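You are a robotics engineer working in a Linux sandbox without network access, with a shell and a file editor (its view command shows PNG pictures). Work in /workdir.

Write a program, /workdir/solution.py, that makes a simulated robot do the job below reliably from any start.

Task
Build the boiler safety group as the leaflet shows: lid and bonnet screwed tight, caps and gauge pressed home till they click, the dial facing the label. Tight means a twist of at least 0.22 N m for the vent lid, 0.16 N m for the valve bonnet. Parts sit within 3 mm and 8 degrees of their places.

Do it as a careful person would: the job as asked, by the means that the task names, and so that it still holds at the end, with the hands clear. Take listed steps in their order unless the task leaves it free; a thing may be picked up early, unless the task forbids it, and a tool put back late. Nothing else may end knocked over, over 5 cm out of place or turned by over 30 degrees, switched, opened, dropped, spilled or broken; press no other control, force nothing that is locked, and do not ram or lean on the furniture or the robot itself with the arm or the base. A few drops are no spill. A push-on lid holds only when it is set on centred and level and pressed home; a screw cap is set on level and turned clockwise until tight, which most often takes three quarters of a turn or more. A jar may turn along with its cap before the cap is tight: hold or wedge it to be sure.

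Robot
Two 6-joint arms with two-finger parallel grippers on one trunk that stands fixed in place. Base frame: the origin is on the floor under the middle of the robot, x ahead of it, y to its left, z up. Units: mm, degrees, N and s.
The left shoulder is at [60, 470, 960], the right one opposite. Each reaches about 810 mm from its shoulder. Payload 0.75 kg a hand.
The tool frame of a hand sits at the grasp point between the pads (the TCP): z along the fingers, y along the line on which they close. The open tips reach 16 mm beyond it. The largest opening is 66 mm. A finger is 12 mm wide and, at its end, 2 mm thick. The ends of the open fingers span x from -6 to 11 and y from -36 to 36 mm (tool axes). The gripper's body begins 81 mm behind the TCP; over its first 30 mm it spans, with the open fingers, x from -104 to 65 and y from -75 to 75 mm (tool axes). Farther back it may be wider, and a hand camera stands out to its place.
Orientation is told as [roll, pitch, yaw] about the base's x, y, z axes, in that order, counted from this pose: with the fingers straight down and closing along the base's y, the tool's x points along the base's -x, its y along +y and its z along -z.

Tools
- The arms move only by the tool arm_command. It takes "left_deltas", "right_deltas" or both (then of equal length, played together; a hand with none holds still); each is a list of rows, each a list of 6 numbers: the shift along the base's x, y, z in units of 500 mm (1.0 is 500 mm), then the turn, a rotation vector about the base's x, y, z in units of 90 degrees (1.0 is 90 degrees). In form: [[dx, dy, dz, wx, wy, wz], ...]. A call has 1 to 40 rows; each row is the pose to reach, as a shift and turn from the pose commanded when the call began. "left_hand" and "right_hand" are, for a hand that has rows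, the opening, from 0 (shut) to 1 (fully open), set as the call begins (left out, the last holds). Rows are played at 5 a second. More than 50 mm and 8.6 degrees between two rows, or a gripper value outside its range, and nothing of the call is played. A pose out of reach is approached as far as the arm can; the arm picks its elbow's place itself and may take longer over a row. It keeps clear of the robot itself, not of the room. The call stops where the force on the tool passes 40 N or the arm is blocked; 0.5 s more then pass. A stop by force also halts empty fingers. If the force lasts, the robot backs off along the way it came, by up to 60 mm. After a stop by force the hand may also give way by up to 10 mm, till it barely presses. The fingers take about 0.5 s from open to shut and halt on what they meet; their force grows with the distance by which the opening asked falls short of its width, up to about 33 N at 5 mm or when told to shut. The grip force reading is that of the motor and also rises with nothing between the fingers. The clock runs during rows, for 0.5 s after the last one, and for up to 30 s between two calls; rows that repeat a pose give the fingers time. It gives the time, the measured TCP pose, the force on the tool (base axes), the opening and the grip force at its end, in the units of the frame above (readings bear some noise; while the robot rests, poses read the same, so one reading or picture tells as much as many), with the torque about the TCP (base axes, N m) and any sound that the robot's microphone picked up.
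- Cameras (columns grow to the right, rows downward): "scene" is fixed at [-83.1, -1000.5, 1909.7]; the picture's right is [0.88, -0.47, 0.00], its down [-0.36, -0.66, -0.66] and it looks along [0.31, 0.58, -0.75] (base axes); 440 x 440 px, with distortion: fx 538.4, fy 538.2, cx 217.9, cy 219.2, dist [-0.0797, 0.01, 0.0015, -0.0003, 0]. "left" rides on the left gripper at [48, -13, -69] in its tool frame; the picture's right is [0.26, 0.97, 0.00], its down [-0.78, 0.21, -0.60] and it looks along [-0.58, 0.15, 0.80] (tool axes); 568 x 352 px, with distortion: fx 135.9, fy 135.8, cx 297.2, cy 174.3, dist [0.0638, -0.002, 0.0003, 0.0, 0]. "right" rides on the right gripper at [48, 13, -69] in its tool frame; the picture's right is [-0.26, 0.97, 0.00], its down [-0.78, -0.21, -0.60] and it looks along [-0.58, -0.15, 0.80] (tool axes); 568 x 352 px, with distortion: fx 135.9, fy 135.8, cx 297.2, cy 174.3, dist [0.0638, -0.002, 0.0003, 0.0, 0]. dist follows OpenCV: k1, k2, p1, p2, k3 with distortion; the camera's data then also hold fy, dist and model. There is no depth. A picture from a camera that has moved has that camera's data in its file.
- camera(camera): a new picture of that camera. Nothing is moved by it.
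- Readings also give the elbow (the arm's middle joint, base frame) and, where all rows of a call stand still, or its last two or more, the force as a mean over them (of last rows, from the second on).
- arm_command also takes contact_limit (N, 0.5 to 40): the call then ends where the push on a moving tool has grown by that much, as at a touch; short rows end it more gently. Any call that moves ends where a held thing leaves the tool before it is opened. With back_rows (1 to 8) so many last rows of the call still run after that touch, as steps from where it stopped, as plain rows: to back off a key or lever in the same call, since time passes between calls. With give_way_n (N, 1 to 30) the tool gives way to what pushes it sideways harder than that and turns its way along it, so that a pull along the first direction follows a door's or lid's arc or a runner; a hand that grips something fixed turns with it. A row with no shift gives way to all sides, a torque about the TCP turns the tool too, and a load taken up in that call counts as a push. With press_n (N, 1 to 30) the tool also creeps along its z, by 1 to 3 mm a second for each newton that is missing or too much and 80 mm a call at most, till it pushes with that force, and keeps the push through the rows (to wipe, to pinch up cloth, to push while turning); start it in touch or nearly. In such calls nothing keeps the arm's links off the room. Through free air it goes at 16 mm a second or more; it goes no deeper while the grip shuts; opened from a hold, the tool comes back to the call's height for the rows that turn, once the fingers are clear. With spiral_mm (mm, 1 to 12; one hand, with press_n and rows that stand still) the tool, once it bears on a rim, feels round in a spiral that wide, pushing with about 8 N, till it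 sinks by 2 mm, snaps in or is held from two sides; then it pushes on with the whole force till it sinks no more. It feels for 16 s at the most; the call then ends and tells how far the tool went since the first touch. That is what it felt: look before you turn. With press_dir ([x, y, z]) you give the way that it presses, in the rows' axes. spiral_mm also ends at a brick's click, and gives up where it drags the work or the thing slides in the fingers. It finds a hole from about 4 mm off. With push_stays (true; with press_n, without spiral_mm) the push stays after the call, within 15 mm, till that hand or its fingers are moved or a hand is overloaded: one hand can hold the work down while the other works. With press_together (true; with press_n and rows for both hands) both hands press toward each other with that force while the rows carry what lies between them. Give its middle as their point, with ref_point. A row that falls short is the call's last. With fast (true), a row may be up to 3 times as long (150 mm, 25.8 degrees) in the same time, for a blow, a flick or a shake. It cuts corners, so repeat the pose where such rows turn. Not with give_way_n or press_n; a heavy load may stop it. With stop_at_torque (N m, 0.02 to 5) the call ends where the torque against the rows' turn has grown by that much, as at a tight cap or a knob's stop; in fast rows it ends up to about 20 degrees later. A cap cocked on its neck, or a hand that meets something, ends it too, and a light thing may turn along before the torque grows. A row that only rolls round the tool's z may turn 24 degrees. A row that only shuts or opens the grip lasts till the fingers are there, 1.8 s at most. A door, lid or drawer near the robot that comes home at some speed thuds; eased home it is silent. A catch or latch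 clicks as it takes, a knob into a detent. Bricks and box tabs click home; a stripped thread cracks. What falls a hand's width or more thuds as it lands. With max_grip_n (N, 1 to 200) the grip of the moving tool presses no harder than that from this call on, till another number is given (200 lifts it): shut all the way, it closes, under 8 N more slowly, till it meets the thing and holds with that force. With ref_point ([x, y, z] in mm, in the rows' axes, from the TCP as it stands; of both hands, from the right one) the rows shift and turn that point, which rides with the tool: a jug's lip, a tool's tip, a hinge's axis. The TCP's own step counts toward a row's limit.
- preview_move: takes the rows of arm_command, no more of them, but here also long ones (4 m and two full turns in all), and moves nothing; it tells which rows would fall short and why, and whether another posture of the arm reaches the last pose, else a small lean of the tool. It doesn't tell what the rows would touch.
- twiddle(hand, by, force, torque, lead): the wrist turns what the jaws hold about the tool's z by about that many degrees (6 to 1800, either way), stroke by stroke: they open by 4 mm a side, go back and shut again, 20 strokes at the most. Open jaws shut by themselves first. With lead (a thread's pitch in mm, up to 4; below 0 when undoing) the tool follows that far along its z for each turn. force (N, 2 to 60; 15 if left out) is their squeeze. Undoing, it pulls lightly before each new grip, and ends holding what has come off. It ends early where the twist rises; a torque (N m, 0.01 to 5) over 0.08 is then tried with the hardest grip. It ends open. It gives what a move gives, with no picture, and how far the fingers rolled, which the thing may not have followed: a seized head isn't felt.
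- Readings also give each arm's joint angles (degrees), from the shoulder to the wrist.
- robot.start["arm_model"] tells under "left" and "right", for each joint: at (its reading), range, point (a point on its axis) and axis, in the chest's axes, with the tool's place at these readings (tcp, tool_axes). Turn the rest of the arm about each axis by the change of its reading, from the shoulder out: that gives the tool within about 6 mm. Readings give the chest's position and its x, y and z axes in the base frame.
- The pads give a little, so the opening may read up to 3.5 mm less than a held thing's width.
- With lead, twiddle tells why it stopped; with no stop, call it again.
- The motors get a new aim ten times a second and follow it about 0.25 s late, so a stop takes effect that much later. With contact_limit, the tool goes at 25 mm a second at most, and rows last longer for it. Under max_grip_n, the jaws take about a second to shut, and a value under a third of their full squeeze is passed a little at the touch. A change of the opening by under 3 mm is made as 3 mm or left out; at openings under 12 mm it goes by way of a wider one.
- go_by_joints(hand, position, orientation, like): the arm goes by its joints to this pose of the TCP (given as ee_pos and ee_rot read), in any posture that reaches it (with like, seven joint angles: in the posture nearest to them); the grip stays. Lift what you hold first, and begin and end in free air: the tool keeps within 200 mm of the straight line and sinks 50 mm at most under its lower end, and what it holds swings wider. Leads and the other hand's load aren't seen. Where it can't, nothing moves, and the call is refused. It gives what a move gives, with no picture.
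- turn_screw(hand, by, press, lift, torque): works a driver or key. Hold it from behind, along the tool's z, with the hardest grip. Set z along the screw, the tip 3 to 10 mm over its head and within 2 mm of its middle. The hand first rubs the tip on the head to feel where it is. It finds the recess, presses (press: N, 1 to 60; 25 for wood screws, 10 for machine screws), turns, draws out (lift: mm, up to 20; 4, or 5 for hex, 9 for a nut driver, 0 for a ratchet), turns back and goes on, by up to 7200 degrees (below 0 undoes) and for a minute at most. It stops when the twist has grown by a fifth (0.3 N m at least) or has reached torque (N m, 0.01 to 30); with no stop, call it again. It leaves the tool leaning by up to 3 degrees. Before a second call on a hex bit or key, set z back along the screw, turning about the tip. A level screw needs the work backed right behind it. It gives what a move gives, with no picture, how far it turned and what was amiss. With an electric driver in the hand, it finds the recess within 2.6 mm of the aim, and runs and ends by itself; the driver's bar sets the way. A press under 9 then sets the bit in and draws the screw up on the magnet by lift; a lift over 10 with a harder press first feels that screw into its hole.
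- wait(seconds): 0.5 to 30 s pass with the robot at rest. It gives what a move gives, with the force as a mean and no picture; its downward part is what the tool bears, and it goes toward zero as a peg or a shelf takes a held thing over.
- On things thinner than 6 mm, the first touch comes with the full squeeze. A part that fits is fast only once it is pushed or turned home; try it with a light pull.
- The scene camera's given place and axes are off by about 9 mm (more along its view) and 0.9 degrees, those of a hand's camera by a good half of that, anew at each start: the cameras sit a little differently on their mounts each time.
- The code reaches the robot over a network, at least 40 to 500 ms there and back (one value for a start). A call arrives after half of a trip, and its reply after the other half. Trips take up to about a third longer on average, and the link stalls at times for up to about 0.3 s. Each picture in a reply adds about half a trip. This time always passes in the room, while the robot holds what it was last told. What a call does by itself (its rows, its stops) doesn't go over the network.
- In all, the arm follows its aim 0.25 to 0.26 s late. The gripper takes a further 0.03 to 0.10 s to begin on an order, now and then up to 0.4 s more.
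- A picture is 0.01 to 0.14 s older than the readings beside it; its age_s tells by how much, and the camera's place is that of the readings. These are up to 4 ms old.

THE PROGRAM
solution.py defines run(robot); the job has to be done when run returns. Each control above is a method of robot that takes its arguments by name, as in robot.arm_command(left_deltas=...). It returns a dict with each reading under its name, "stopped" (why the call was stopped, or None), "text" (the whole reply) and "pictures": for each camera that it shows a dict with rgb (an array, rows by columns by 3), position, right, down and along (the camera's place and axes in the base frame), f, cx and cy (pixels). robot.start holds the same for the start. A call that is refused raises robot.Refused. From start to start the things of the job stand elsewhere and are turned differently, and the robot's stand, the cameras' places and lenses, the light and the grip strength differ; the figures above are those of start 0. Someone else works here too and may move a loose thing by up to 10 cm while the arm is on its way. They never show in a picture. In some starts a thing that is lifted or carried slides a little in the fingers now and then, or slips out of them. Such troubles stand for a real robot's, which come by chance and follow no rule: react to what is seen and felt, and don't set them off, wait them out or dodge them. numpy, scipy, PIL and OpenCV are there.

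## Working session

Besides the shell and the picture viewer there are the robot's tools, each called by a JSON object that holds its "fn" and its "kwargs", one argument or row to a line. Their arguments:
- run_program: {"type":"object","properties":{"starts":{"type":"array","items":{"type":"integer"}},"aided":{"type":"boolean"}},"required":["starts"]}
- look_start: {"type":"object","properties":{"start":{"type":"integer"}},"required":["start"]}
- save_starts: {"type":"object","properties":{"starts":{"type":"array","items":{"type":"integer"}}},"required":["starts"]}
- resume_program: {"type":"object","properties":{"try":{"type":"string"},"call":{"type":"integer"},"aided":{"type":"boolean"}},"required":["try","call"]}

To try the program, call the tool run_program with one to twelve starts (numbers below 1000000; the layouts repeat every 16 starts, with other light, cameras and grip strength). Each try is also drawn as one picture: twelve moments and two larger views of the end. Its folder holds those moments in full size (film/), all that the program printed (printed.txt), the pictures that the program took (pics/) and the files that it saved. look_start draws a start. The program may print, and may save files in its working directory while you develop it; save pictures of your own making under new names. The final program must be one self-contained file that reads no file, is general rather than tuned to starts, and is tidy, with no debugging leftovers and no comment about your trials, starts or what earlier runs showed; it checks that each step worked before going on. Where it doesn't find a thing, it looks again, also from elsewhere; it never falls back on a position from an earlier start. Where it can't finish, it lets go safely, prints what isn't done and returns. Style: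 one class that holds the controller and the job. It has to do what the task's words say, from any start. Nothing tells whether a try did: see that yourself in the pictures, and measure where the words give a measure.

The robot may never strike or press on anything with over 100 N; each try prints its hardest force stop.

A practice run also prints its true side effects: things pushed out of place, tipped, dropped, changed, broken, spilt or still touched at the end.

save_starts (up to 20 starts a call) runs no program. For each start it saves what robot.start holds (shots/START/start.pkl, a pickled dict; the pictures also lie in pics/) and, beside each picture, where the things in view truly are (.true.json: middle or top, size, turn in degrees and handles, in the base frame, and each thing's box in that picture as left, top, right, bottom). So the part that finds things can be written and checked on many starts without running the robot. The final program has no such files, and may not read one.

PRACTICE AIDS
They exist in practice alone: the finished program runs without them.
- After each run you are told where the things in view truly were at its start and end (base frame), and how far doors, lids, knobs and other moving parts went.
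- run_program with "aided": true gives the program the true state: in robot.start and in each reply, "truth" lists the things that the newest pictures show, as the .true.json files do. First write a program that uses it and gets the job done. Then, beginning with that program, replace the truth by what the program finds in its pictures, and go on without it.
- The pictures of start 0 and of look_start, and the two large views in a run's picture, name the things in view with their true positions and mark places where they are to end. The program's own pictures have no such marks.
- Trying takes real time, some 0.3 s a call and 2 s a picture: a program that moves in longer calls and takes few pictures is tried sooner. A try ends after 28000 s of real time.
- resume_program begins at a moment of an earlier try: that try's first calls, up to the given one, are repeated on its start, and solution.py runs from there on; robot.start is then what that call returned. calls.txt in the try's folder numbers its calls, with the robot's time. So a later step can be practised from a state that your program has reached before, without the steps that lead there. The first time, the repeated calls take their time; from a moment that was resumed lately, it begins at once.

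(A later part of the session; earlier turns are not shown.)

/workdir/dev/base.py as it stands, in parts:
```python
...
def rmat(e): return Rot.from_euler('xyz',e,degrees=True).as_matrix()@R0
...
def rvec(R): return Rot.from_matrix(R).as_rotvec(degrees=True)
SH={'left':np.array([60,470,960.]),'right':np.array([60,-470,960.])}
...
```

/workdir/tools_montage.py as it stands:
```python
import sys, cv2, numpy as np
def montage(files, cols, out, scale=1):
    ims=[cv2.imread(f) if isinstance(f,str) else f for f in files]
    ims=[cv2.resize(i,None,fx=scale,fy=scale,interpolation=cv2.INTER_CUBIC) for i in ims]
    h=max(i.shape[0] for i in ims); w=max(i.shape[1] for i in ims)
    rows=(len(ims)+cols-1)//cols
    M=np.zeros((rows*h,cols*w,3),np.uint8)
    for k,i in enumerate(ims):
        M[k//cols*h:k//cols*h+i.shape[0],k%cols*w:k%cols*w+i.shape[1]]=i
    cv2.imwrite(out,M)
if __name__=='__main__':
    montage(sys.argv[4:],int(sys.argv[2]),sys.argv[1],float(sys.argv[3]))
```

{"fn": "run_program", "kwargs": {
  "starts": [3],
  "aided": true
}}

```text
start 3: the program ran to its end; ended at 150 s after 124 calls; force stops 0; side effects: none; picture: runs/005_start3/film.png
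truly, at the start (base frame, mm): float middle [498.0, 466.0, 744.0], turned -93.0 degrees; fibre washer middle [383.0, 360.0, 741.0], turned -90.0 degrees; valve spindle middle [344.0, -176.0, 762.0], turned -107.0 degrees; spring middle [348.0, -13.0, 749.0], turned -90.0 degrees; spring collar middle [313.0, -115.0, 736.0], turned 55.0 degrees; vent lid middle [578.0, 158.0, 748.0], turned 161.0 degrees; vent cap middle [494.0, 268.0, 739.0], turned 46.0 degrees; valve bonnet middle [558.0, 54.0, 750.0], turned 93.0 degrees; valve cap middle [444.0, -173.0, 741.0], turned -72.0 degrees; pressure gauge middle [565.0, 411.0, 744.0], turned 113.0 degrees; safety group stand middle [423.0, 70.0, 782.0], turned -90.0 degrees; safety group kit board middle [453.0, 70.0, 735.0], turned -90.0 degrees; leaflet middle [730.0, 132.0, 853.0], turned -89.0 degrees
truly, at the end (base frame, mm): float middle [498.0, 466.0, 744.0], turned -93.0 degrees; fibre washer middle [383.0, 360.0, 741.0], turned -90.0 degrees; valve spindle middle [344.0, -176.0, 762.0], turned -107.0 degrees; spring middle [348.0, -13.0, 749.0], turned -90.0 degrees; spring collar middle [313.0, -115.0, 736.0], turned 55.0 degrees; vent lid middle [578.0, 158.0, 748.0], turned 161.0 degrees; vent cap middle [494.0, 268.0, 739.0], turned 46.0 degrees; valve bonnet middle [558.0, 54.0, 750.0], turned 93.0 degrees; valve cap middle [444.0, -173.0, 741.0], turned -72.0 degrees; pressure gauge middle [565.0, 411.0, 744.0], turned 113.0 degrees; safety group stand middle [423.0, 70.0, 782.0], turned -90.0 degrees; safety group kit board middle [453.0, 70.0, 735.0], turned -90.0 degrees; leaflet middle [730.0, 132.0, 853.0], turned -89.0 degrees; blue thermometer middle [548.0, 574.0, 743.0], turned -90.0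 degrees
 F [0.2, -1.1, 1.9] T [0.07, -0.05, 0.11] w 66.1 0.1 q [60.2, 25.4, 0.0, 109.8, -71.1, 20.2, 93.4] None
v 77.5 p [350.5, 17.5, 824.7] rot [-0.6, -40.7, -8.9] F [0.9, -1.6, 1.7] T [0.06, -0.03, 0.1] w 66.1 0.0 q [69.3, 36.6, 0.0, 92.4, -55.8, 42.6, 100.1] None
v 82.6 p [359.9, 138.7, 832.2] rot [-1.9, -41.1, -8.9] F [-0.5, -0.5, 1.3] T [0.05, -0.09, 0.1] w 66.1 0.0 q [60.6, 21.2, 0.0, 120.6, -75.6, 30.6, 116.2] None
v 89.3 p [422.8, 209.0, 835.0] rot [1.2, -40.3, -86.2] F [0.8, 0.3, 1.1] T [-0.1, 0.05, -0.11] w 66.1 0.1 q [20.7, 23.6, 0.0, 114.7, 63.1, 40.6, -114.8] None
v 94.5 p [471.7, 149.2, 885.2] rot [0.1, -10.0, -120.9] F [0.9, -0.9, 1.3] T [0.01, 0.13, -0.02] w 66.1 0.1 q [34.1, 37.4, 0.0, 68.1, 10.3, 74.1, -89.6] None
v 98.8 p [469.6, 62.5, 864.6] rot [-1.5, -5.4, -149.9] F [8.0, -7.6, -0.8] T [0.09, 0.14, 0.03] w 66.1 0.0 q [43.2, 58.8, 0.0, 31.4, 4.7, 92.7, -106.7] None
t 155.12242484092712
!! None ['left hand out of reach, approached as far as the arm can: row 2 (row 2: the arm is stretched; short by 14.0 mm and 0.0 degrees)']
v 113.0 p [421.7, -18.6, 884.9] rot [0.1, -10.0, 44.8] F [0.7, 0.5, 2.6] T [-0.05, 0.09, 0.02] w 66.1 0.1 q [51.7, 43.4, 0.0, 57.3, -1.1, 69.4, 7.1] None
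v 118.4 p [418.3, -71.1, 844.2] rot [-0.5, -40.7, 85.3] F [1.2, -0.1, 1.6] T [-0.02, 0.05, 0.11] w 66.1 0.0 q [37.9, 31.2, 0.0, 98.1, 57.3, 34.3, -91.6] None
v 123.6 p [381.5, -36.2, 854.5] rot [-0.4, -36.6, 45.5] F [-0.3, -0.3, 1.1] T [-0.07, -0.01, 0.01] w 66.1 0.1 q [55.9, 26.6, 0.0, 101.8, -23.3, 16.8, 30.7] None
v 128.4 p [342.9, -177.0, 839.8] rot [0.2, -10.7, 44.8] F [0.3, 0.2, 1.8] T [-0.04, 0.05, -0.01] w 66.1 0.1 q [46.0, 16.5, 0.0, 114.0, -0.1, 38.9, 1.2] None
!! None ["right hand out of reach, approached as far as the arm can: row 1 (row 1: the arm can't take that pose from this posture; short by 6.0 mm and 0.0 degrees)"]
v 133.2 p [332.9, -185.8, 889.7] rot [0.6, -41.3, 44.9] F [-0.3, 0.9, 2.1] T [-0.05, 0.03, -0.06] w 66.1 0.0 q [46.3, -0.2, 0.0, 137.4, -11.3, 1.5, 12.3] None
v 138.5 p [313.8, -113.4, 785.5] rot [0.3, -10.0, 44.9] F [0.6, 0.7, 1.8] T [-0.05, 0.08, -0.02] w 66.1 0.1 q [55.3, 28.1, 0.0, 107.6, -2.7, 34.5, 12.4] None
v 143.7 p [350.9, -9.3, 806.6] rot [0.2, -26.0, 44.9] F [0.5, 0.1, 2.0] T [-0.07, 0.03, -0.03] w 66.1 0.0 q [60.1, 35.5, 0.0, 92.3, -13.9, 27.7, 25.9] None
v 149.6 p [446.3, -169.8, 796.4] rot [0.1, -17.0, 45.4] F [0.2, 0.7, 2.0] T [-0.04, 0.07, 0.04] w 66.1 0.0 q [36.8, 31.2, 0.0, 100.1, 4.8, 32.0, -12.3] None
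t 241.73271083831787
```

```bash
cd /workdir; R=$(ls -d runs/* | tail -1); ls $R; cut -c1-220 $R/printed.txt
```

```text
calls.txt
film
film.png
log.pkl
pics
printed.txt
solution.py
/workdir/runs/005_start3
start 5.7 p [419.7, 150.1, 903.7] rot [-0.6, -30.1, -41.8] F [0.1, -0.5, 1.4] T [0.08, 0.04, 0.0] w 66.1 0.0 q [41.3, 13.6, 0.0, 108.9, 1.8, 27.5, -2.1] None
[420.  149.9 900.2]
ax0 1 6.7 p [420.3, 150.8, 901.8] rot [-0.7, -29.9, -41.8] F [-0.5, 0.5, 1.9] T [0.14, 0.05, 0.0] w 66.1 0.0 q [41.2, 13.8, 0.0, 108.9, 2.1, 27.4, -2.4] None
ax0 1 7.6 p [420.4, 150.9, 901.3] rot [-0.7, -29.9, -41.8] F [-1.5, 1.0, 1.6] T [0.04, 0.01, 0.02] w 66.1 0.0 q [41.2, 13.8, 0.0, 108.9, 2.1, 27.4, -2.4] None
ax0 1 8.6 p [420.5, 151.3, 899.4] rot [-0.7, -29.6, -41.8] F [-3.5, 1.7, 0.5] T [0.04, 0.02, -0.04] w 66.1 0.2 q [41.0, 14.1, 0.0, 108.9, 2.2, 27.4, -2.6] None
ax0 1 9.6 p [422.0, 151.8, 898.9] rot [-0.7, -29.6, -41.8] F [-3.1, 1.9, 0.7] T [-0.01, -0.07, -0.02] w 66.1 0.0 q [40.9, 14.3, 0.0, 108.7, 2.4, 27.4, -3.0] None
ax0 1 10.6 p [424.0, 151.6, 899.8] rot [-0.6, -29.8, -41.8] F [-3.0, 1.8, 0.3] T [-0.07, -0.14, -0.03] w 66.1 0.0 q [40.7, 14.4, 0.0, 108.4, 2.6, 27.4, -3.3] None
ax0 1 11.6 p [425.3, 150.6, 899.0] rot [-0.7, -29.8, -41.8] F [-3.1, 1.9, -0.2] T [-0.07, -0.15, -0.04] w 66.1 0.1 q [40.6, 14.7, 0.0, 108.1, 2.6, 27.4, -3.3] None
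ax0 1 12.5 p [427.1, 151.6, 899.8] rot [-0.6, -29.8, -41.8] F [-2.8, 3.0, -0.1] T [-0.06, -0.13, -0.02] w 66.1 0.0 q [40.4, 14.8, 0.0, 107.9, 2.8, 27.6, -3.8] None
ax0 1 13.5 p [428.5, 151.3, 899.5] rot [-0.6, -29.8, -41.8] F [-4.6, 1.8, -0.6] T [-0.13, -0.14, -0.01] w 66.1 0.1 q [40.3, 15.0, 0.0, 107.6, 2.9, 27.7, -3.9] None
ax0 -1 14.5 p [428.6, 151.3, 899.6] rot [-0.6, -29.8, -41.8] F [-2.7, 2.5, -0.4] T [-0.01, -0.07, -0.02] w 66.1 0.1 q [40.3, 15.0, 0.0, 107.5, 2.9, 27.7, -3.9] None
ax0 -1 15.5 p [428.7, 151.2, 899.6] rot [-0.7, -29.8, -41.7] F [0.5, 1.2, -0.2] T [0.0, -0.01, 0.01] w 66.1 0.0 q [40.3, 15.0, 0.0, 107.5, 2.9, 27.7, -3.9] None
ax0 -1 16.5 p [428.7, 151.3, 899.4] rot [-0.7, -29.8, -41.6] F [1.0, -1.5, 0.7] T [0.04, 0.06, 0.01] w 66.1 0.1 q [40.3, 15.0, 0.0, 107.5, 2.9, 27.7, -3.7] None
ax0 -1 17.4 p [426.4, 151.3, 897.6] rot [-0.7, -29.5, -41.5] F [2.6, -1.3, 1.2] T [0.01, 0.08, 0.02] w 66.1 0.1 q [40.5, 15.0, 0.0, 107.8, 2.6, 27.7, -3.2] None
ax0 -1 18.4 p [425.0, 151.6, 896.2] rot [-0.7, -29.3, -41.5] F [2.3, -1.5, -0.6] T [0.07, 0.13, -0.02] w 66.1 0.0 q [40.6, 15.0, 0.0, 108.1, 2.6, 27.7, -3.1] None
ax0 -1 19.4 p [422.4, 151.9, 894.1] rot [-0.7, -29.1, -41.5] F [3.3, -2.0, -0.3] T [0.06, 0.11, 0.03] w 66.1 0.1 q [40.8, 15.0, 0.0, 108.5, 2.3, 27.5, -2.7] None
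ax0 -1 20.4 p [421.0, 151.7, 893.2] rot [-0.8, -28.9, -41.5] F [2.7, -2.5, -0.9] T [0.06, 0.1, 0.01] w 66.1 0.0 q [41.0, 15.0, 0.0, 108.7, 2.2, 27.5, -2.4] None
ax0 -1 21.4 p [419.0, 152.1, 891.8] rot [-0.8, -28.7, -41.5] F [4.2, -3.3, -1.6] T [0.1, 0.12, 0.01] w 66.1 0.0 q [41.1, 15.0, 0.0, 109.0, 2.0, 27.4, -2.1] None
ax1 1 22.3 p [418.5, 152.5, 891.3] rot [-0.8, -28.7, -41.5] F [3.4, -2.5, -2.2] T [0.11, 0.11, -0.02] w 66.1 0.0 q [41.1, 14.9, 0.0, 109.2, 2.0, 27.3, -2.1] None
ax1 1 23.3 p [417.6, 153.0, 891.7] rot [-0.7, -28.8, -41.7] F [2.9, -3.3, -1.7] T [0.12, 0.06, 0.01] w 66.1 0.0 q [41.1, 14.7, 0.0, 109.5, 2.1, 27.2, -2.5] None
ax1 1 24.3 p [417.3, 154.1, 891.5] rot [-0.7, -28.7, -41.8] F [2.9, -4.2, -0.1] T [0.12, 0.06, -0.03] w 66.1 0.1 q [41.0, 14.5, 0.0, 109.7, 2.3, 27.1, -2.8] None
ax1 1 25.3 p [417.1, 155.6, 891.5] rot [-0.7, -28.7, -41.8] F [4.1, -3.7, -1.8] T [0.1, 0.08, -0.01] w 66.1 0.1 q [40.9, 14.4, 0.0, 110.0, 2.5, 27.0, -3.0] None
ax1 1 26.3 p [417.8, 157.4, 891.6] rot [-0.7, -28.7, -41.7] F [4.1, -3.8, -1.0] T [0.12, 0.12, -0.06] w 66.1 0.1 q [40.6, 14.2, 0.0, 110.1, 2.7, 27.0, -3.4] None
ax1 1 27.2 p [417.5, 158.6, 892.0] rot [-0.7, -28.7, -41.8] F [4.0, -3.0, -0.9] T [0.1, 0.12, 0.0] w 66.1 0.1 q [40.5, 14.1, 0.0, 110.3, 2.8, 27.0, -3.6] None
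ax1 1 28.2 p [417.4, 159.9, 892.2] rot [-0.7, -28.7, -41.8] F [3.3, -2.7, -1.0] T [0.11, 0.09, -0.03] w 66.1 0.0 q [40.4, 13.9, 0.0, 110.6, 3.0, 26.9, -4.0] None
ax1 1 29.2 p [418.2, 162.0, 892.1] rot [-0.7, -28.8, -41.8] F [4.2, -3.1, -1.5] T [0.13, 0.11, 0.01] w 66.1 0.0 q [40.1, 13.8, 0.0, 110.7, 3.3, 26.8, -4.5] None
ax1 -1 30.2 p [418.1, 162.1, 892.0] rot [-0.7, -28.8, -41.7] F [1.4, -3.0, -0.9] T [0.05, 0.06, -0.02] w 66.1 0.1 q [40.1, 13.8, 0.0, 110.8, 3.3, 26.8, -4.4] None
ax1 -1 31.2 p [418.2, 162.2, 892.2] rot [-0.7, -28.8, -41.5] F [2.5, -0.6, -1.7] T [-0.01, 0.04, 0.06] w 66.1 0.1 q [40.1, 13.7, 0.0, 110.8, 3.2, 26.8, -4.1] None
ax1 -1 32.1 p [417.3, 161.1, 892.4] rot [-0.7, -28.8, -41.5] F [-0.4, 0.3, -1.9] T [-0.03, -0.03, 0.04] w 66.1 0.1 q [40.3, 13.7, 0.0, 110.8, 2.9, 26.8, -3.6] None
ax1 -1 33.1 p [417.3, 160.2, 892.9] rot [-0.7, -28.9, -41.5] F [-0.3, 0.1, -1.1] T [-0.1, -0.08, 0.0] w 66.1 0.0 q [40.4, 13.7, 0.0, 110.7, 2.8, 26.8, -3.5] None
ax1 -1 34.1 p [418.1, 158.2, 895.0] rot [-0.7, -29.3, -41.5] F [-1.4, 1.4, -2.3] T [-0.1, -0.12, 0.02] w 66.1 0.2 q [40.6, 13.7, 0.0, 110.4, 2.6, 26.8, -3.2] None
ax1 -1 35.1 p [417.8, 156.2, 896.1] rot [-0.7, -29.4, -41.5] F [-2.5, 1.8, -1.6] T [-0.08, -0.07, 0.02] w 66.1 0.0 q [40.8, 13.7, 0.0, 110.2, 2.4, 26.8, -2.8] None
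ax1 -1 36.1 p [418.5, 154.7, 898.0] rot [-0.7, -29.6, -41.5] F [-2.4, 1.7, 0.6] T [-0.1, -0.09, 0.0] w 66.1 0.1 q [40.9, 13.7, 0.0, 109.8, 2.2, 27.0, -2.6] None
ax1 -1 37.0 p [417.9, 153.5, 898.4] rot [-0.7, -29.6, -41.5] F [-2.4, 1.3, -0.4] T [-0.11, -0.09, 0.0] w 66.1 0.0 q [41.1, 13.7, 0.0, 109.8, 2.1, 27.0, -2.2] None
ax2 1 38.0 p [418.0, 153.4, 898.8] rot [-0.7, -29.5, -41.5] F [-1.4, 0.8, -0.9] T [-0.11, -0.09, 0.01] w 66.1 0.0 q [41.1, 13.7, 0.0, 109.6, 2.0, 27.2, -2.2] None
ax2 1 39.0 p [417.7, 153.6, 898.7] rot [-0.7, -29.4, -41.5] F [-2.0, 1.4, -1.2] T [-0.12, -0.09, 0.02] w 66.1 0.0 q [41.1, 13.7, 0.0, 109.6, 2.0, 27.4, -2.2] None
ax2 1 40.0 p [418.1, 153.4, 899.4] rot [-0.7, -29.3, -41.5] F [-1.2, 2.5, -1.4] T [-0.12, -0.11, 0.0] w 66.1 0.0 q [41.1, 13.7, 0.0, 109.4, 2.0, 27.6, -2.1] None
ax2 1 41.0 p [418.0, 152.9, 900.3] rot [-0.7, -29.3, -41.5] F [-1.4, 1.9, -1.4] T [-0.11, -0.05, 0.05] w 66.1 0.1 q [41.1, 13.7, 0.0, 109.2, 1.9, 27.9, -2.0] None
ax2 1 42.0 p [417.5, 153.3, 900.1] rot [-0.7, -29.0, -41.5] F [-0.3, 0.8, -0.6] T [-0.14, -0.06, 0.02] w 66.1 0.0 q [41.1, 13.7, 0.0, 109.2, 1.9, 28.2, -2.0] None
ax2 1 42.9 p [417.5, 153.2, 900.5] rot [-0.7, -29.0, -41.4] F [-0.4, 1.3, -1.1] T [-0.11, -0.08, -0.01] w 66.1 0.1 q [41.1, 13.7, 0.0, 109.1, 1.9, 28.4, -2.0] None
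ax2 1 43.9 p [417.7, 153.4, 901.3] rot [-0.8, -28.8, -41.4] F [-1.0, 0.3, -2.1] T [-0.08, -0.13, 0.03] w 66.1 0.0 q [41.2, 13.6, 0.0, 108.8, 1.9, 28.9, -1.9] None
ax2 1 44.9 p [417.6, 153.5, 901.5] rot [-0.8, -28.7, -41.5] F [0.3, -0.6, -3.5] T [-0.07, -0.1, 0.02] w 66.1 0.1 q [41.2, 13.6, 0.0, 108.8, 1.8, 29.0, -1.9] None
ax2 -1 45.9 p [417.7, 153.4, 901.8] rot [-0.8, -28.7, -41.5] F [-0.4, -0.1, -2.0] T [-0.08, -0.05, 0.0] w 66.1 0.1 q [41.2, 13.6, 0.0, 108.7, 1.9, 29.0, -1.9] None
ax2 -1 46.9 p [417.9, 153.0, 902.1] rot [-0.7, -28.8, -41.5] F [1.3, -0.5, -1.2] T [0.12, 0.1, -0.04] w 66.1 0.0 q [41.2, 13.6, 0.0, 108.7, 1.9, 29.0, -2.0] None
ax2 -1 47.8 p [418.6, 152.4, 902.7] rot [-0.7, -29.1, -41.5] F [1.7, -1.7, -0.7] T [0.07, 0.12, -0.01] w 66.1 0.0 q [41.2, 13.6, 0.0, 108.7, 1.9, 28.7, -2.0] None
ax2 -1 48.8 p [419.0, 152.0, 903.0] rot [-0.7, -29.3, -41.5] F [0.3, -0.6, 0.3] T [0.09, 0.13, -0.01] w 66.1 0.1 q [41.2, 13.6, 0.0, 108.7, 1.9, 28.5, -2.0] None
ax2 -1 49.8 p [419.2, 151.8, 903.3] rot [-0.7, -29.4, -41.5] F [0.4, -0.1, 0.9] T [0.08, 0.08, 0.01] w 66.1 0.0 q [41.2, 13.6, 0.0, 108.7, 1.9, 28.3, -2.0] None
ax2 -1 50.8 p [420.1, 151.1, 903.8] rot [-0.7, -29.8, -41.5] F [2.1, -1.5, 0.9] T [0.11, 0.11, 0.03] w 66.1 0.1 q [41.2, 13.6, 0.0, 108.8, 1.9, 28.0, -2.0] None
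ax2 -1 51.8 p [420.4, 150.9, 903.7] rot [-0.7, -30.0, -41.5] F [0.4, -0.9, 1.4] T [0.08, 0.12, -0.01] w 66.1 0.0 q [41.2, 13.6, 0.0, 108.8, 1.9, 27.7, -2.0] None
ax2 -1 52.7 p [419.9, 151.2, 902.9] rot [-0.7, -30.0, -41.5] F [0.9, -0.4, 2.6] T [0.09, 0.12, -0.01] w 66.1 0.1 q [41.2, 13.6, 0.0, 109.0, 1.9, 27.5, -2.0] None
t 68.14506578445435
v 55.9 p [380.1, 169.7, 880.3] rot [0.2, -31.2, -45.0] F [-0.6, 0.5, 1.9] T [0.06, 0.1, -0.04] w 66.1 0.0 q [42.7, 9.4, 0.0, 121.1, 3.2, 18.4, -5.0] None
v 60.0 p [402.6, 147.6, 884.6] rot [-0.2, -0.5, -45.0] F [0.7, -1.2, 0.7] T [0.09, 0.14, -0.02] w 66.1 0.1 q [43.2, 27.5, 0.0, 84.9, 0.3, 67.2, -2.0] None
v 63.8 p [420.6, 67.7, 885.0] rot [0.1, -0.8, -45.2] F [0.2, -0.4, 1.7] T [0.12, 0.05, 0.01] w 66.1 0.0 q [48.2, 41.6, 0.0, 59.9, -0.2, 77.7, 2.9] None
v 67.8 p [422.6, -1.9, 873.9] rot [-0.2, -10.9, -45.0] F [-0.1, -1.1, 1.3] T [0.08, 0.12, 0.04] w 66.1 0.1 q [52.9, 47.5, 0.0, 51.8, -1.4, 69.9, 8.3] None
v 72.7 p [370.4, 60.2, 844.0] rot [-0.7, -41.9, -29.8] F [0.2, -1.1, 1.9] T [0.07, -0.05, 0.11] w 66.1 0.1 q [60.2, 25.4, 0.0, 109.8, -71.1, 20.2, 93.4] None
v 77.5 p [350.5, 17.5, 824.7] rot [-0.6, -40.7, -8.9] F [0.9, -1.6, 1.7] T [0.06, -0.03, 0.1] w 66.1 0.0 q [69.3, 36.6, 0.0, 92.4, -55.8, 42.6, 100.1] None
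v 82.6 p [359.9, 138.7, 832.2] rot [-1.9, -41.1, -8.9] F [-0.5, -0.5, 1.3] T [0.05, -0.09, 0.1] w 66.1 0.0 q [60.6, 21.2, 0.0, 120.6, -75.6, 30.6, 116.2] None
v 89.3 p [422.8, 209.0, 835.0] rot [1.2, -40.3, -86.2] F [0.8, 0.3, 1.1] T [-0.1, 0.05, -0.11] w 66.1 0.1 q [20.7, 23.6, 0.0, 114.7, 63.1, 40.6, -114.8] None
v 94.5 p [471.7, 149.2, 885.2] rot [0.1, -10.0, -120.9] F [0.9, -0.9, 1.3] T [0.01, 0.13, -0.02] w 66.1 0.1 q [34.1, 37.4, 0.0, 68.1, 10.3, 74.1, -89.6] None
v 98.8 p [469.6, 62.5, 864.6] rot [-1.5, -5.4, -149.9] F [8.0, -7.6, -0.8] T [0.09, 0.14, 0.03] w 66.1 0.0 q [43.2, 58.8, 0.0, 31.4, 4.7, 92.7, -106.7] None
t 155.12242484092712
!! None ['left hand out of reach, approached as far as the arm can: row 2 (row 2: the arm is stretched; short by 14.0 mm and 0.0 degrees)']
v 113.0 p [421.7, -18.6, 884.9] rot [0.1, -10.0, 44.8] F [0.7, 0.5, 2.6] T [-0.05, 0.09, 0.02] w 66.1 0.1 q [51.7, 43.4, 0.0, 57.3, -1.1, 69.4, 7.1] None
v 118.4 p [418.3, -71.1, 844.2] rot [-0.5, -40.7, 85.3] F [1.2, -0.1, 1.6] T [-0.02, 0.05, 0.11] w 66.1 0.0 q [37.9, 31.2, 0.0, 98.1, 57.3, 34.3, -91.6] None
v 123.6 p [381.5, -36.2, 854.5] rot [-0.4, -36.6, 45.5] F [-0.3, -0.3, 1.1] T [-0.07, -0.01, 0.01] w 66.1 0.1 q [55.9, 26.6, 0.0, 101.8, -23.3, 16.8, 30.7] None
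v 128.4 p [342.9, -177.0, 839.8] rot [0.2, -10.7, 44.8] F [0.3, 0.2, 1.8] T [-0.04, 0.05, -0.01] w 66.1 0.1 q [46.0, 16.5, 0.0, 114.0, -0.1, 38.9, 1.2] None
!! None ["right hand out of reach, approached as far as the arm can: row 1 (row 1: the arm can't take that pose from this posture; short by 6.0 mm and 0.0 degrees)"]
v 133.2 p [332.9, -185.8, 889.7] rot [0.6, -41.3, 44.9] F [-0.3, 0.9, 2.1] T [-0.05, 0.03, -0.06] w 66.1 0.0 q [46.3, -0.2, 0.0, 137.4, -11.3, 1.5, 12.3] None
v 138.5 p [313.8, -113.4, 785.5] rot [0.3, -10.0, 44.9] F [0.6, 0.7, 1.8] T [-0.05, 0.08, -0.02] w 66.1 0.1 q [55.3, 28.1, 0.0, 107.6, -2.7, 34.5, 12.4] None
v 143.7 p [350.9, -9.3, 806.6] rot [0.2, -26.0, 44.9] F [0.5, 0.1, 2.0] T [-0.07, 0.03, -0.03] w 66.1 0.0 q [60.1, 35.5, 0.0, 92.3, -13.9, 27.7, 25.9] None
v 149.6 p [446.3, -169.8, 796.4] rot [0.1, -17.0, 45.4] F [0.2, 0.7, 2.0] T [-0.04, 0.07, 0.04] w 66.1 0.0 q [36.8, 31.2, 0.0, 100.1, 4.8, 32.0, -12.3] None
t 241.73271083831787
```

```bash
cd /workdir; python3 - <<'E'
import cv2,glob
from tools_montage import montage
fs=sorted(glob.glob('runs/005_start3/pics/*_left.png'))[1:]
print(fs)
montage([cv2.rotate(cv2.imread(f),cv2.ROTATE_180)[100:,60:500] for f in fs[:10]],3,'v/a.png',1.5)
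fs=sorted(glob.glob('runs/005_start3/pics/*_right.png'))[1:]
print(fs)
montage([cv2.rotate(cv2.imread(f),cv2.ROTATE_180)[100:,60:500] for f in fs],3,'v/b.png',1.5)
E
```

```text
['runs/005_start3/pics/063_left.png', 'runs/005_start3/pics/068_left.png', 'runs/005_start3/pics/072_left.png', 'runs/005_start3/pics/077_left.png', 'runs/005_start3/pics/082_left.png', 'runs/005_start3/pics/087_left.png', 'runs/005_start3/pics/092_left.png', 'runs/005_start3/pics/097_left.png', 'runs/005_start3/pics/102_left.png', 'runs/005_start3/pics/107_left.png']
['runs/005_start3/pics/115_right.png', 'runs/005_start3/pics/119_right.png', 'runs/005_start3/pics/124_right.png', 'runs/005_start3/pics/129_right.png', 'runs/005_start3/pics/133_right.png', 'runs/005_start3/pics/138_right.png', 'runs/005_start3/pics/143_right.png', 'runs/005_start3/pics/148_right.png']
```

View /workdir/v/a.png

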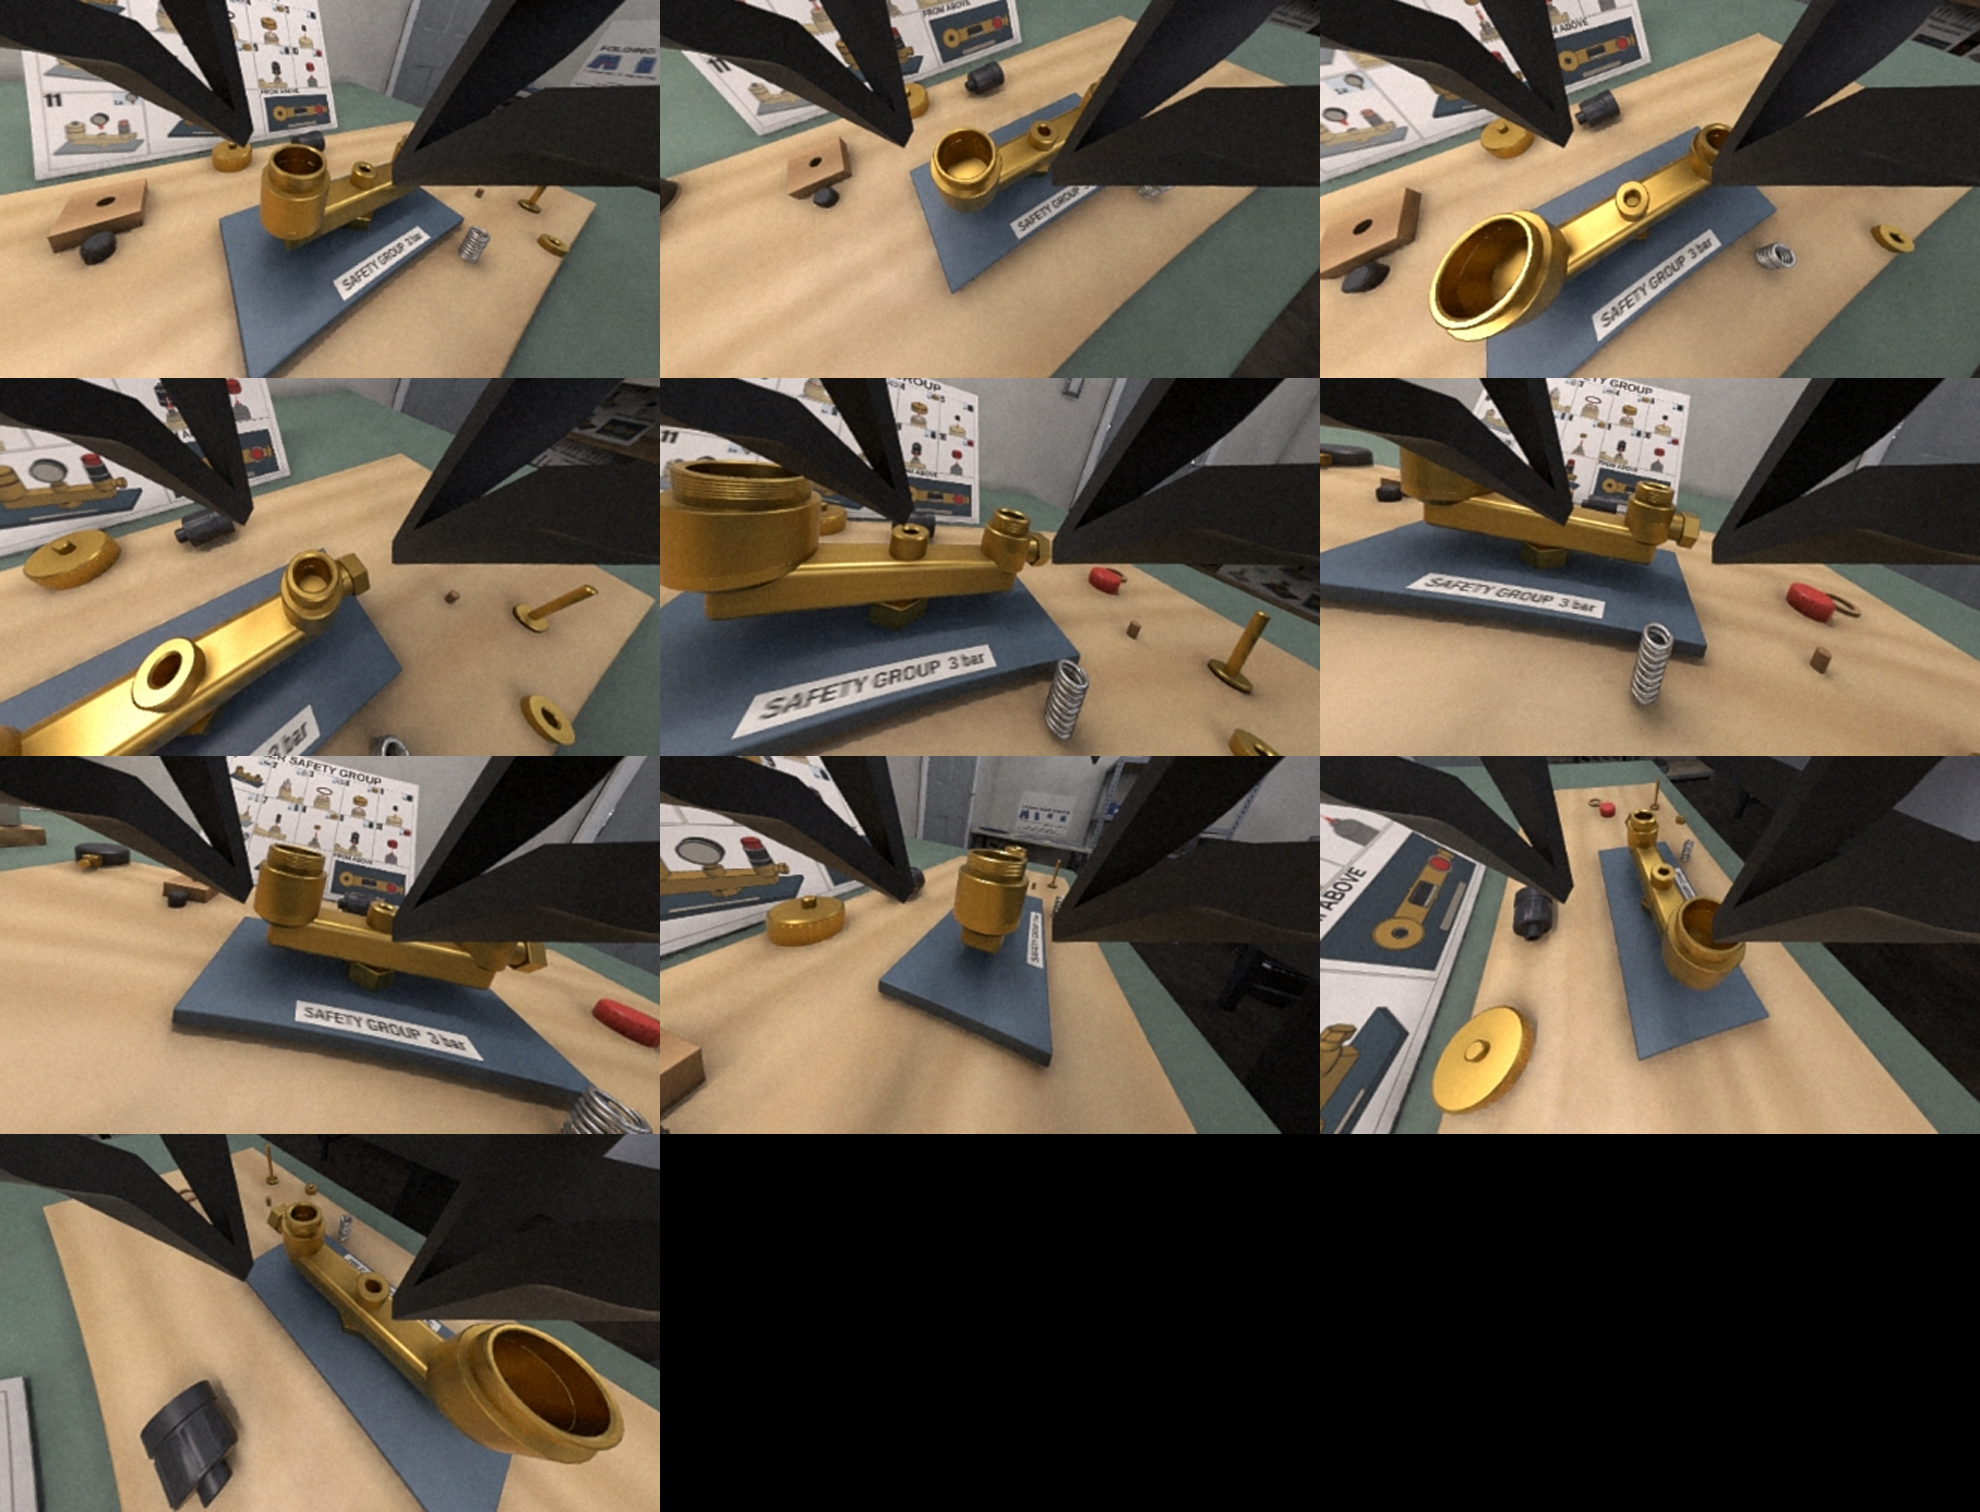

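View /workdir/v/b.png

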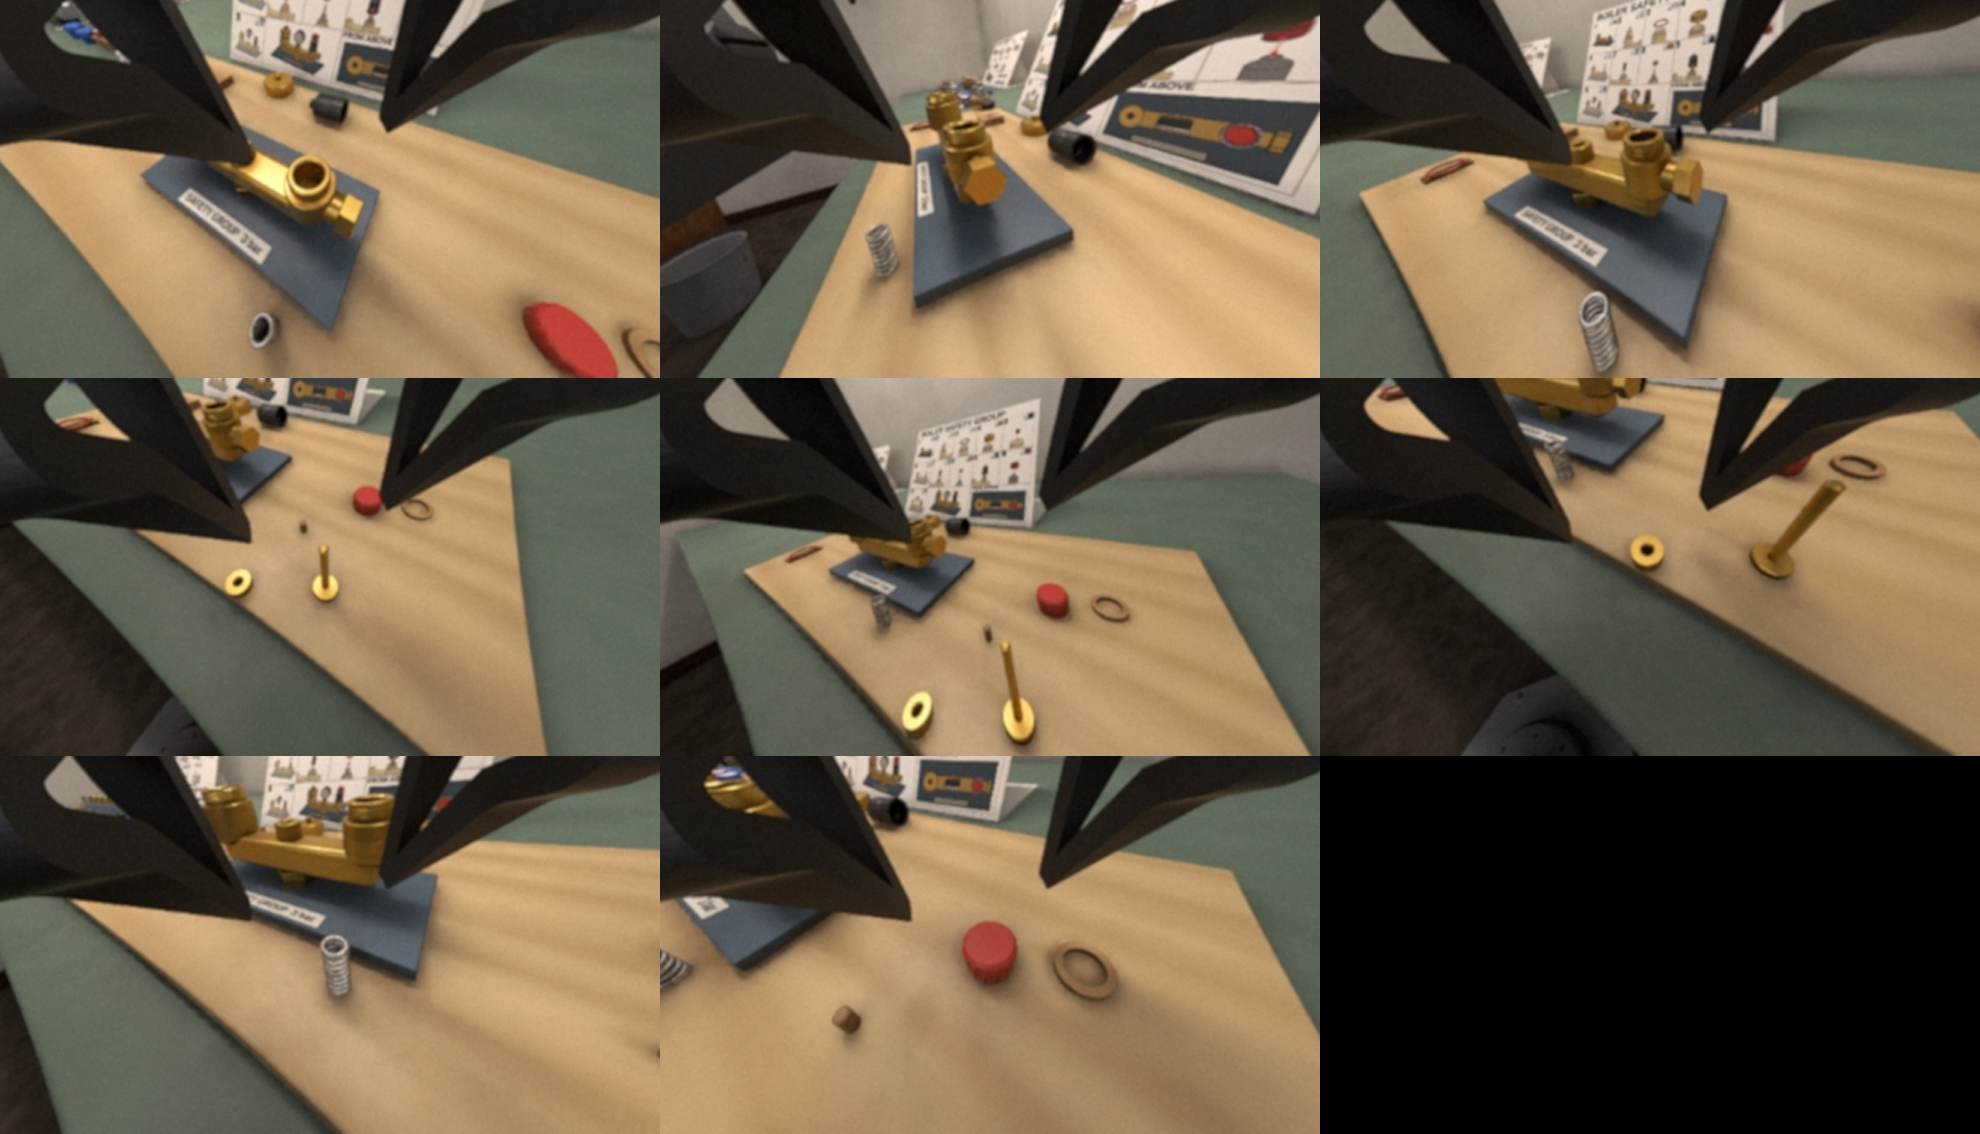

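```bash
cd /workdir; cat > dev/kin.py <<'E'
import numpy as np
from scipy.spatial.transform import Rotation as Rot
from base import *
UP=np.hypot(300,60); OFF=np.arctan2(60,300); FORE=300.; TOOL=199.7
def rz(a): c,s=np.cos(a),np.sin(a); return np.array([[c,-s,0],[s,c,0],[0,0,1]])
def ry(a): c,s=np.cos(a),np.sin(a); return np.array([[c,0,s],[0,1,0],[-s,0,c]])
SG={'left':np.array([-1,1,1,-1,1,-1.]),'right':np.ones(6)}
def fk(h,q,tool=TOOL):
    a=np.radians(q)*SG[h]
    A=rz(a[0]); e=SH[h]+A@ry(a[1]+OFF)@[0,0,UP]; B=A@ry(a[1]+a[2]); w=e+B@[0,0,FORE]
    R=B@rz(a[3])@ry(a[4])@rz(a[5])
    return w+R[:,2]*tool,R
def ik(h,p,R,near):
    w=p-R[:,2]*TOOL-SH[h]; a0=np.arctan2(w[1],w[0]); r=np.hypot(w[0],w[1]); D=np.linalg.norm(w)
    c=(D*D-UP*UP-FORE*FORE)/(2*UP*FORE); b=np.arccos(np.clip(c,-1,1))
    up=np.arctan2(r,w[2])-np.arctan2(FORE*np.sin(b),UP+FORE*np.cos(b))
    a1=up-OFF; a2=b+OFF
    M=(rz(a0)@ry(a1+a2)).T@R
    a4=np.arccos(np.clip(M[2,2],-1,1)); a3=np.arctan2(M[1,2],M[0,2]); a5=np.arctan2(M[2,1],-M[2,0])
    best=None
    for s in ([a0,a1,a2,a3,a4,a5],[a0,a1,a2,a3+np.pi,-a4,a5+np.pi]):
        q=np.degrees(s)*SG[h]; q=near+(q-near+180)%360-180
        if best is None or abs(q-near).sum()<abs(best-near).sum(): best=q
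    return best
def qof(r,h): return np.array(r[h+'_joint angles'])[[0,1,3,4,5,6]]
E
cat > dev/a1.py <<'E'
import pickle,sys
from kin import *
np.set_printoptions(precision=2,suppress=True,linewidth=200)
st,log=pickle.load(open('../runs/005_start3/log.pkl','rb'))
for h in SH:
    E=[]
    for n,k,cmd,r in log:
        if n=='arm_command':
            q=qof(r,h); p,R=fk(h,q); Rr=rmat(r[h+'_ee_rot'])
            E.append(np.r_[R.T@(np.array(r[h+'_ee_pos'])-p),rvec(R.T@Rr)])
    E=np.array(E); print(h,E.mean(0),E.std(0),abs(E).max(0))
h='left'
for i,(n,k,cmd,r) in enumerate(log[:92]):
    if n=='arm_command' and (i<52 or log[i+1][0]=='camera'):
        q=qof(r,h); qc=ik(h,*cmd[h],q); q2=ik(h,np.array(r[h+'_ee_pos']),rmat(r[h+'_ee_rot']),q)
        print(i,qc,qc-q)
E
cd dev; python3 a1.py
```

```text
left [ 0.23  0.08 -0.14  0.   -0.05 -0.03] [0.31 0.31 0.33 0.05 0.06 0.05] [0.92 0.74 0.84 0.13 0.18 0.14]
right [ 0.22 -0.01  0.03 -0.01 -0.07  0.03] [0.23 0.19 0.27 0.04 0.06 0.05] [1.   0.62 0.75 0.1  0.21 0.18]
0 [40.2   6.1  94.27 -0.06 80.33 40.1 ] [-0.   -0.1   0.07 -0.06 -0.07  0.1 ]
1 [ 41.64  13.92 109.13  -0.01  26.95   0.02] [ 0.34  0.32  0.23 -1.81 -0.55  2.12]
2 [ 41.5   14.1  108.86   0.15  27.04  -0.25] [ 0.3   0.3  -0.04 -1.95 -0.36  2.15]
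3 [ 41.35  14.28 108.58   0.31  27.14  -0.53] [ 0.15  0.48 -0.32 -1.79 -0.26  1.87]
4 [ 41.2   14.46 108.31   0.47  27.23  -0.8 ] [ 0.2   0.36 -0.59 -1.73 -0.17  1.8 ]
5 [ 41.05  14.64 108.04   0.63  27.33  -1.06] [ 0.15  0.34 -0.66 -1.77 -0.07  1.94]
6 [ 40.91  14.82 107.76   0.79  27.43  -1.33] [ 0.21  0.42 -0.64 -1.81  0.03  1.97]
7 [ 40.76  15.   107.49   0.94  27.52  -1.59] [ 0.16  0.3  -0.61 -1.66  0.12  1.71]
8 [ 40.62  15.18 107.21   1.09  27.62  -1.85] [ 0.22  0.38 -0.69 -1.71  0.02  1.95]
9 [ 40.48  15.36 106.93   1.24  27.72  -2.1 ] [ 0.18  0.36 -0.67 -1.66  0.02  1.8 ]
10 [ 40.62  15.18 107.21   1.09  27.62  -1.85] [ 0.32  0.18 -0.29 -1.81 -0.08  2.05]
11 [ 40.76  15.   107.49   0.94  27.52  -1.59] [ 0.46 -0.   -0.01 -1.96 -0.18  2.31]
12 [ 40.91  14.82 107.76   0.79  27.43  -1.33] [ 0.61 -0.18  0.26 -2.11 -0.27  2.37]
13 [ 41.05  14.64 108.04   0.63  27.33  -1.06] [ 0.55 -0.36  0.24 -1.97 -0.37  2.14]
14 [ 41.2   14.46 108.31   0.47  27.23  -0.8 ] [ 0.6  -0.54  0.21 -2.13 -0.47  2.3 ]
15 [ 41.35  14.28 108.58   0.31  27.14  -0.53] [ 0.55 -0.72  0.08 -1.99 -0.36  2.17]
16 [ 41.5   14.1  108.86   0.15  27.04  -0.25] [ 0.5  -0.9   0.16 -2.05 -0.46  2.15]
17 [ 41.64  13.92 109.13  -0.01  26.95   0.02] [ 0.54 -1.08  0.13 -2.01 -0.45  2.12]
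18 [ 41.48  13.76 109.37   0.17  26.87  -0.29] [ 0.38 -1.14  0.17 -1.83 -0.43  1.81]
19 [ 41.31  13.61 109.6    0.36  26.79  -0.61] [ 0.21 -1.09  0.1  -1.74 -0.41  1.89]
20 [ 41.14  13.45 109.84   0.55  26.71  -0.92] [ 0.14 -1.05  0.14 -1.75 -0.39  1.88]
21 [ 40.96  13.29 110.08   0.75  26.63  -1.25] [ 0.06 -1.11  0.08 -1.75 -0.37  1.75]
22 [ 40.79  13.14 110.31   0.94  26.56  -1.57] [ 0.19 -1.06  0.21 -1.76 -0.44  1.83]
23 [ 40.62  12.98 110.54   1.14  26.48  -1.9 ] [ 0.12 -1.12  0.24 -1.66 -0.52  1.7 ]
24 [ 40.45  12.83 110.77   1.34  26.41  -2.22] [ 0.05 -1.07  0.17 -1.66 -0.49  1.78]
25 [ 40.27  12.68 111.     1.54  26.33  -2.56] [ 0.17 -1.12  0.3  -1.76 -0.47  1.94]
26 [ 40.45  12.83 110.77   1.34  26.41  -2.22] [ 0.35 -0.97 -0.03 -1.96 -0.39  2.18]
27 [ 40.62  12.98 110.54   1.14  26.48  -1.9 ] [ 0.52 -0.72 -0.26 -2.06 -0.32  2.2 ]
28 [ 40.79  13.14 110.31   0.94  26.56  -1.57] [ 0.49 -0.56 -0.49 -1.96 -0.24  2.03]
29 [ 40.96  13.29 110.08   0.75  26.63  -1.25] [ 0.56 -0.41 -0.62 -2.05 -0.17  2.25]
30 [ 41.14  13.45 109.84   0.55  26.71  -0.92] [ 0.54 -0.25 -0.56 -2.05 -0.09  2.28]
31 [ 41.31  13.61 109.6    0.36  26.79  -0.61] [ 0.51 -0.09 -0.6  -2.04 -0.01  2.19]
32 [ 41.48  13.76 109.37   0.17  26.87  -0.29] [ 0.58  0.06 -0.43 -2.03 -0.13  2.31]
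33 [ 41.64  13.92 109.13  -0.01  26.95   0.02] [ 0.54  0.22 -0.67 -2.11 -0.05  2.22]
34 [ 41.64  13.77 109.02  -0.01  27.21   0.02] [ 0.54  0.07 -0.58 -2.01  0.01  2.22]
35 [ 41.64  13.62 108.91  -0.01  27.47   0.02] [ 0.54 -0.08 -0.69 -2.01  0.07  2.22]
36 [ 41.64  13.46 108.8   -0.01  27.74   0.02] [ 0.54 -0.24 -0.6  -2.01  0.14  2.12]
37 [ 41.64  13.31 108.69  -0.01  28.     0.02] [ 0.54 -0.39 -0.51 -1.91  0.1   2.02]
38 [ 41.64  13.16 108.57  -0.01  28.26   0.02] [ 0.54 -0.54 -0.63 -1.91  0.06  2.02]
39 [ 41.64  13.01 108.46  -0.01  28.53   0.02] [ 0.54 -0.69 -0.64 -1.91  0.13  2.02]
40 [ 41.64  12.87 108.34  -0.01  28.79   0.02] [ 0.44 -0.73 -0.46 -1.91 -0.11  1.92]
41 [ 41.64  12.72 108.23  -0.01  29.05   0.02] [ 0.44 -0.88 -0.57 -1.81  0.05  1.92]
42 [ 41.64  12.87 108.34  -0.01  28.79   0.02] [ 0.44 -0.73 -0.36 -1.91 -0.21  1.92]
43 [ 41.64  13.01 108.46  -0.01  28.53   0.02] [ 0.44 -0.59 -0.24 -1.91 -0.47  2.02]
44 [ 41.64  13.16 108.57  -0.01  28.26   0.02] [ 0.44 -0.44 -0.13 -1.91 -0.44  2.02]
45 [ 41.64  13.31 108.69  -0.01  28.     0.02] [ 0.44 -0.29 -0.01 -1.91 -0.5   2.02]
46 [ 41.64  13.46 108.8   -0.01  27.74   0.02] [ 0.44 -0.14  0.1  -1.91 -0.56  2.02]
47 [ 41.64  13.62 108.91  -0.01  27.47   0.02] [ 0.44  0.02  0.11 -1.91 -0.53  2.02]
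48 [ 41.64  13.77 109.02  -0.01  27.21   0.02] [ 0.44  0.17  0.22 -1.91 -0.49  2.02]
49 [ 41.64  13.92 109.13  -0.01  26.95   0.02] [ 0.44  0.32  0.13 -1.91 -0.55  2.02]
50 [ 41.64  14.22 109.33  -0.01  26.45   0.02] [ 0.44  0.42  0.13 -1.91 -0.45  2.02]
51 [ 43.16   7.7  119.04   0.71  23.45  -2.37] [ 0.56 -1.    0.64 -1.79 -0.85  2.03]
52 [ 43.16   9.92 121.53   1.41  17.36  -3.04] [ 0.46  0.52  0.43 -1.79 -1.04  1.96]
56 [43.7  27.8  85.09 -0.74 66.89 -1.21] [ 0.5   0.3   0.19 -1.04 -0.31  0.79]
60 [48.33 42.25 59.23 -0.73 78.07  3.48] [ 0.13  0.65 -0.67 -0.53  0.37  0.58]
64 [53.26 48.15 50.75 -2.28 70.52  8.78] [ 0.36  0.65 -1.05 -0.88  0.62  0.48]
68 [ 60.56  25.89 109.48 -70.13  20.56  92.89] [ 0.36  0.49 -0.32  0.97  0.36 -0.51]
72 [ 69.23  36.91  92.13 -54.9   42.51  99.46] [-0.07  0.31 -0.27  0.9  -0.09 -0.64]
76 [ 60.48  22.04 120.4  -75.48  30.71 116.16] [-0.12  0.84 -0.2   0.12  0.11 -0.04]
80 [  21.08   23.74  115.3    63.87   38.94 -115.35] [ 0.38  0.14  0.6   0.77 -1.66 -0.55]
84 [ 34.64  36.61  70.18   9.37  71.29 -88.76] [ 0.54 -0.79  2.08 -0.93 -2.81  0.84]
88 [  43.55   54.43   36.35    4.14   88.68 -106.73] [ 0.35 -4.37  4.95 -0.56 -4.02 -0.03]
```

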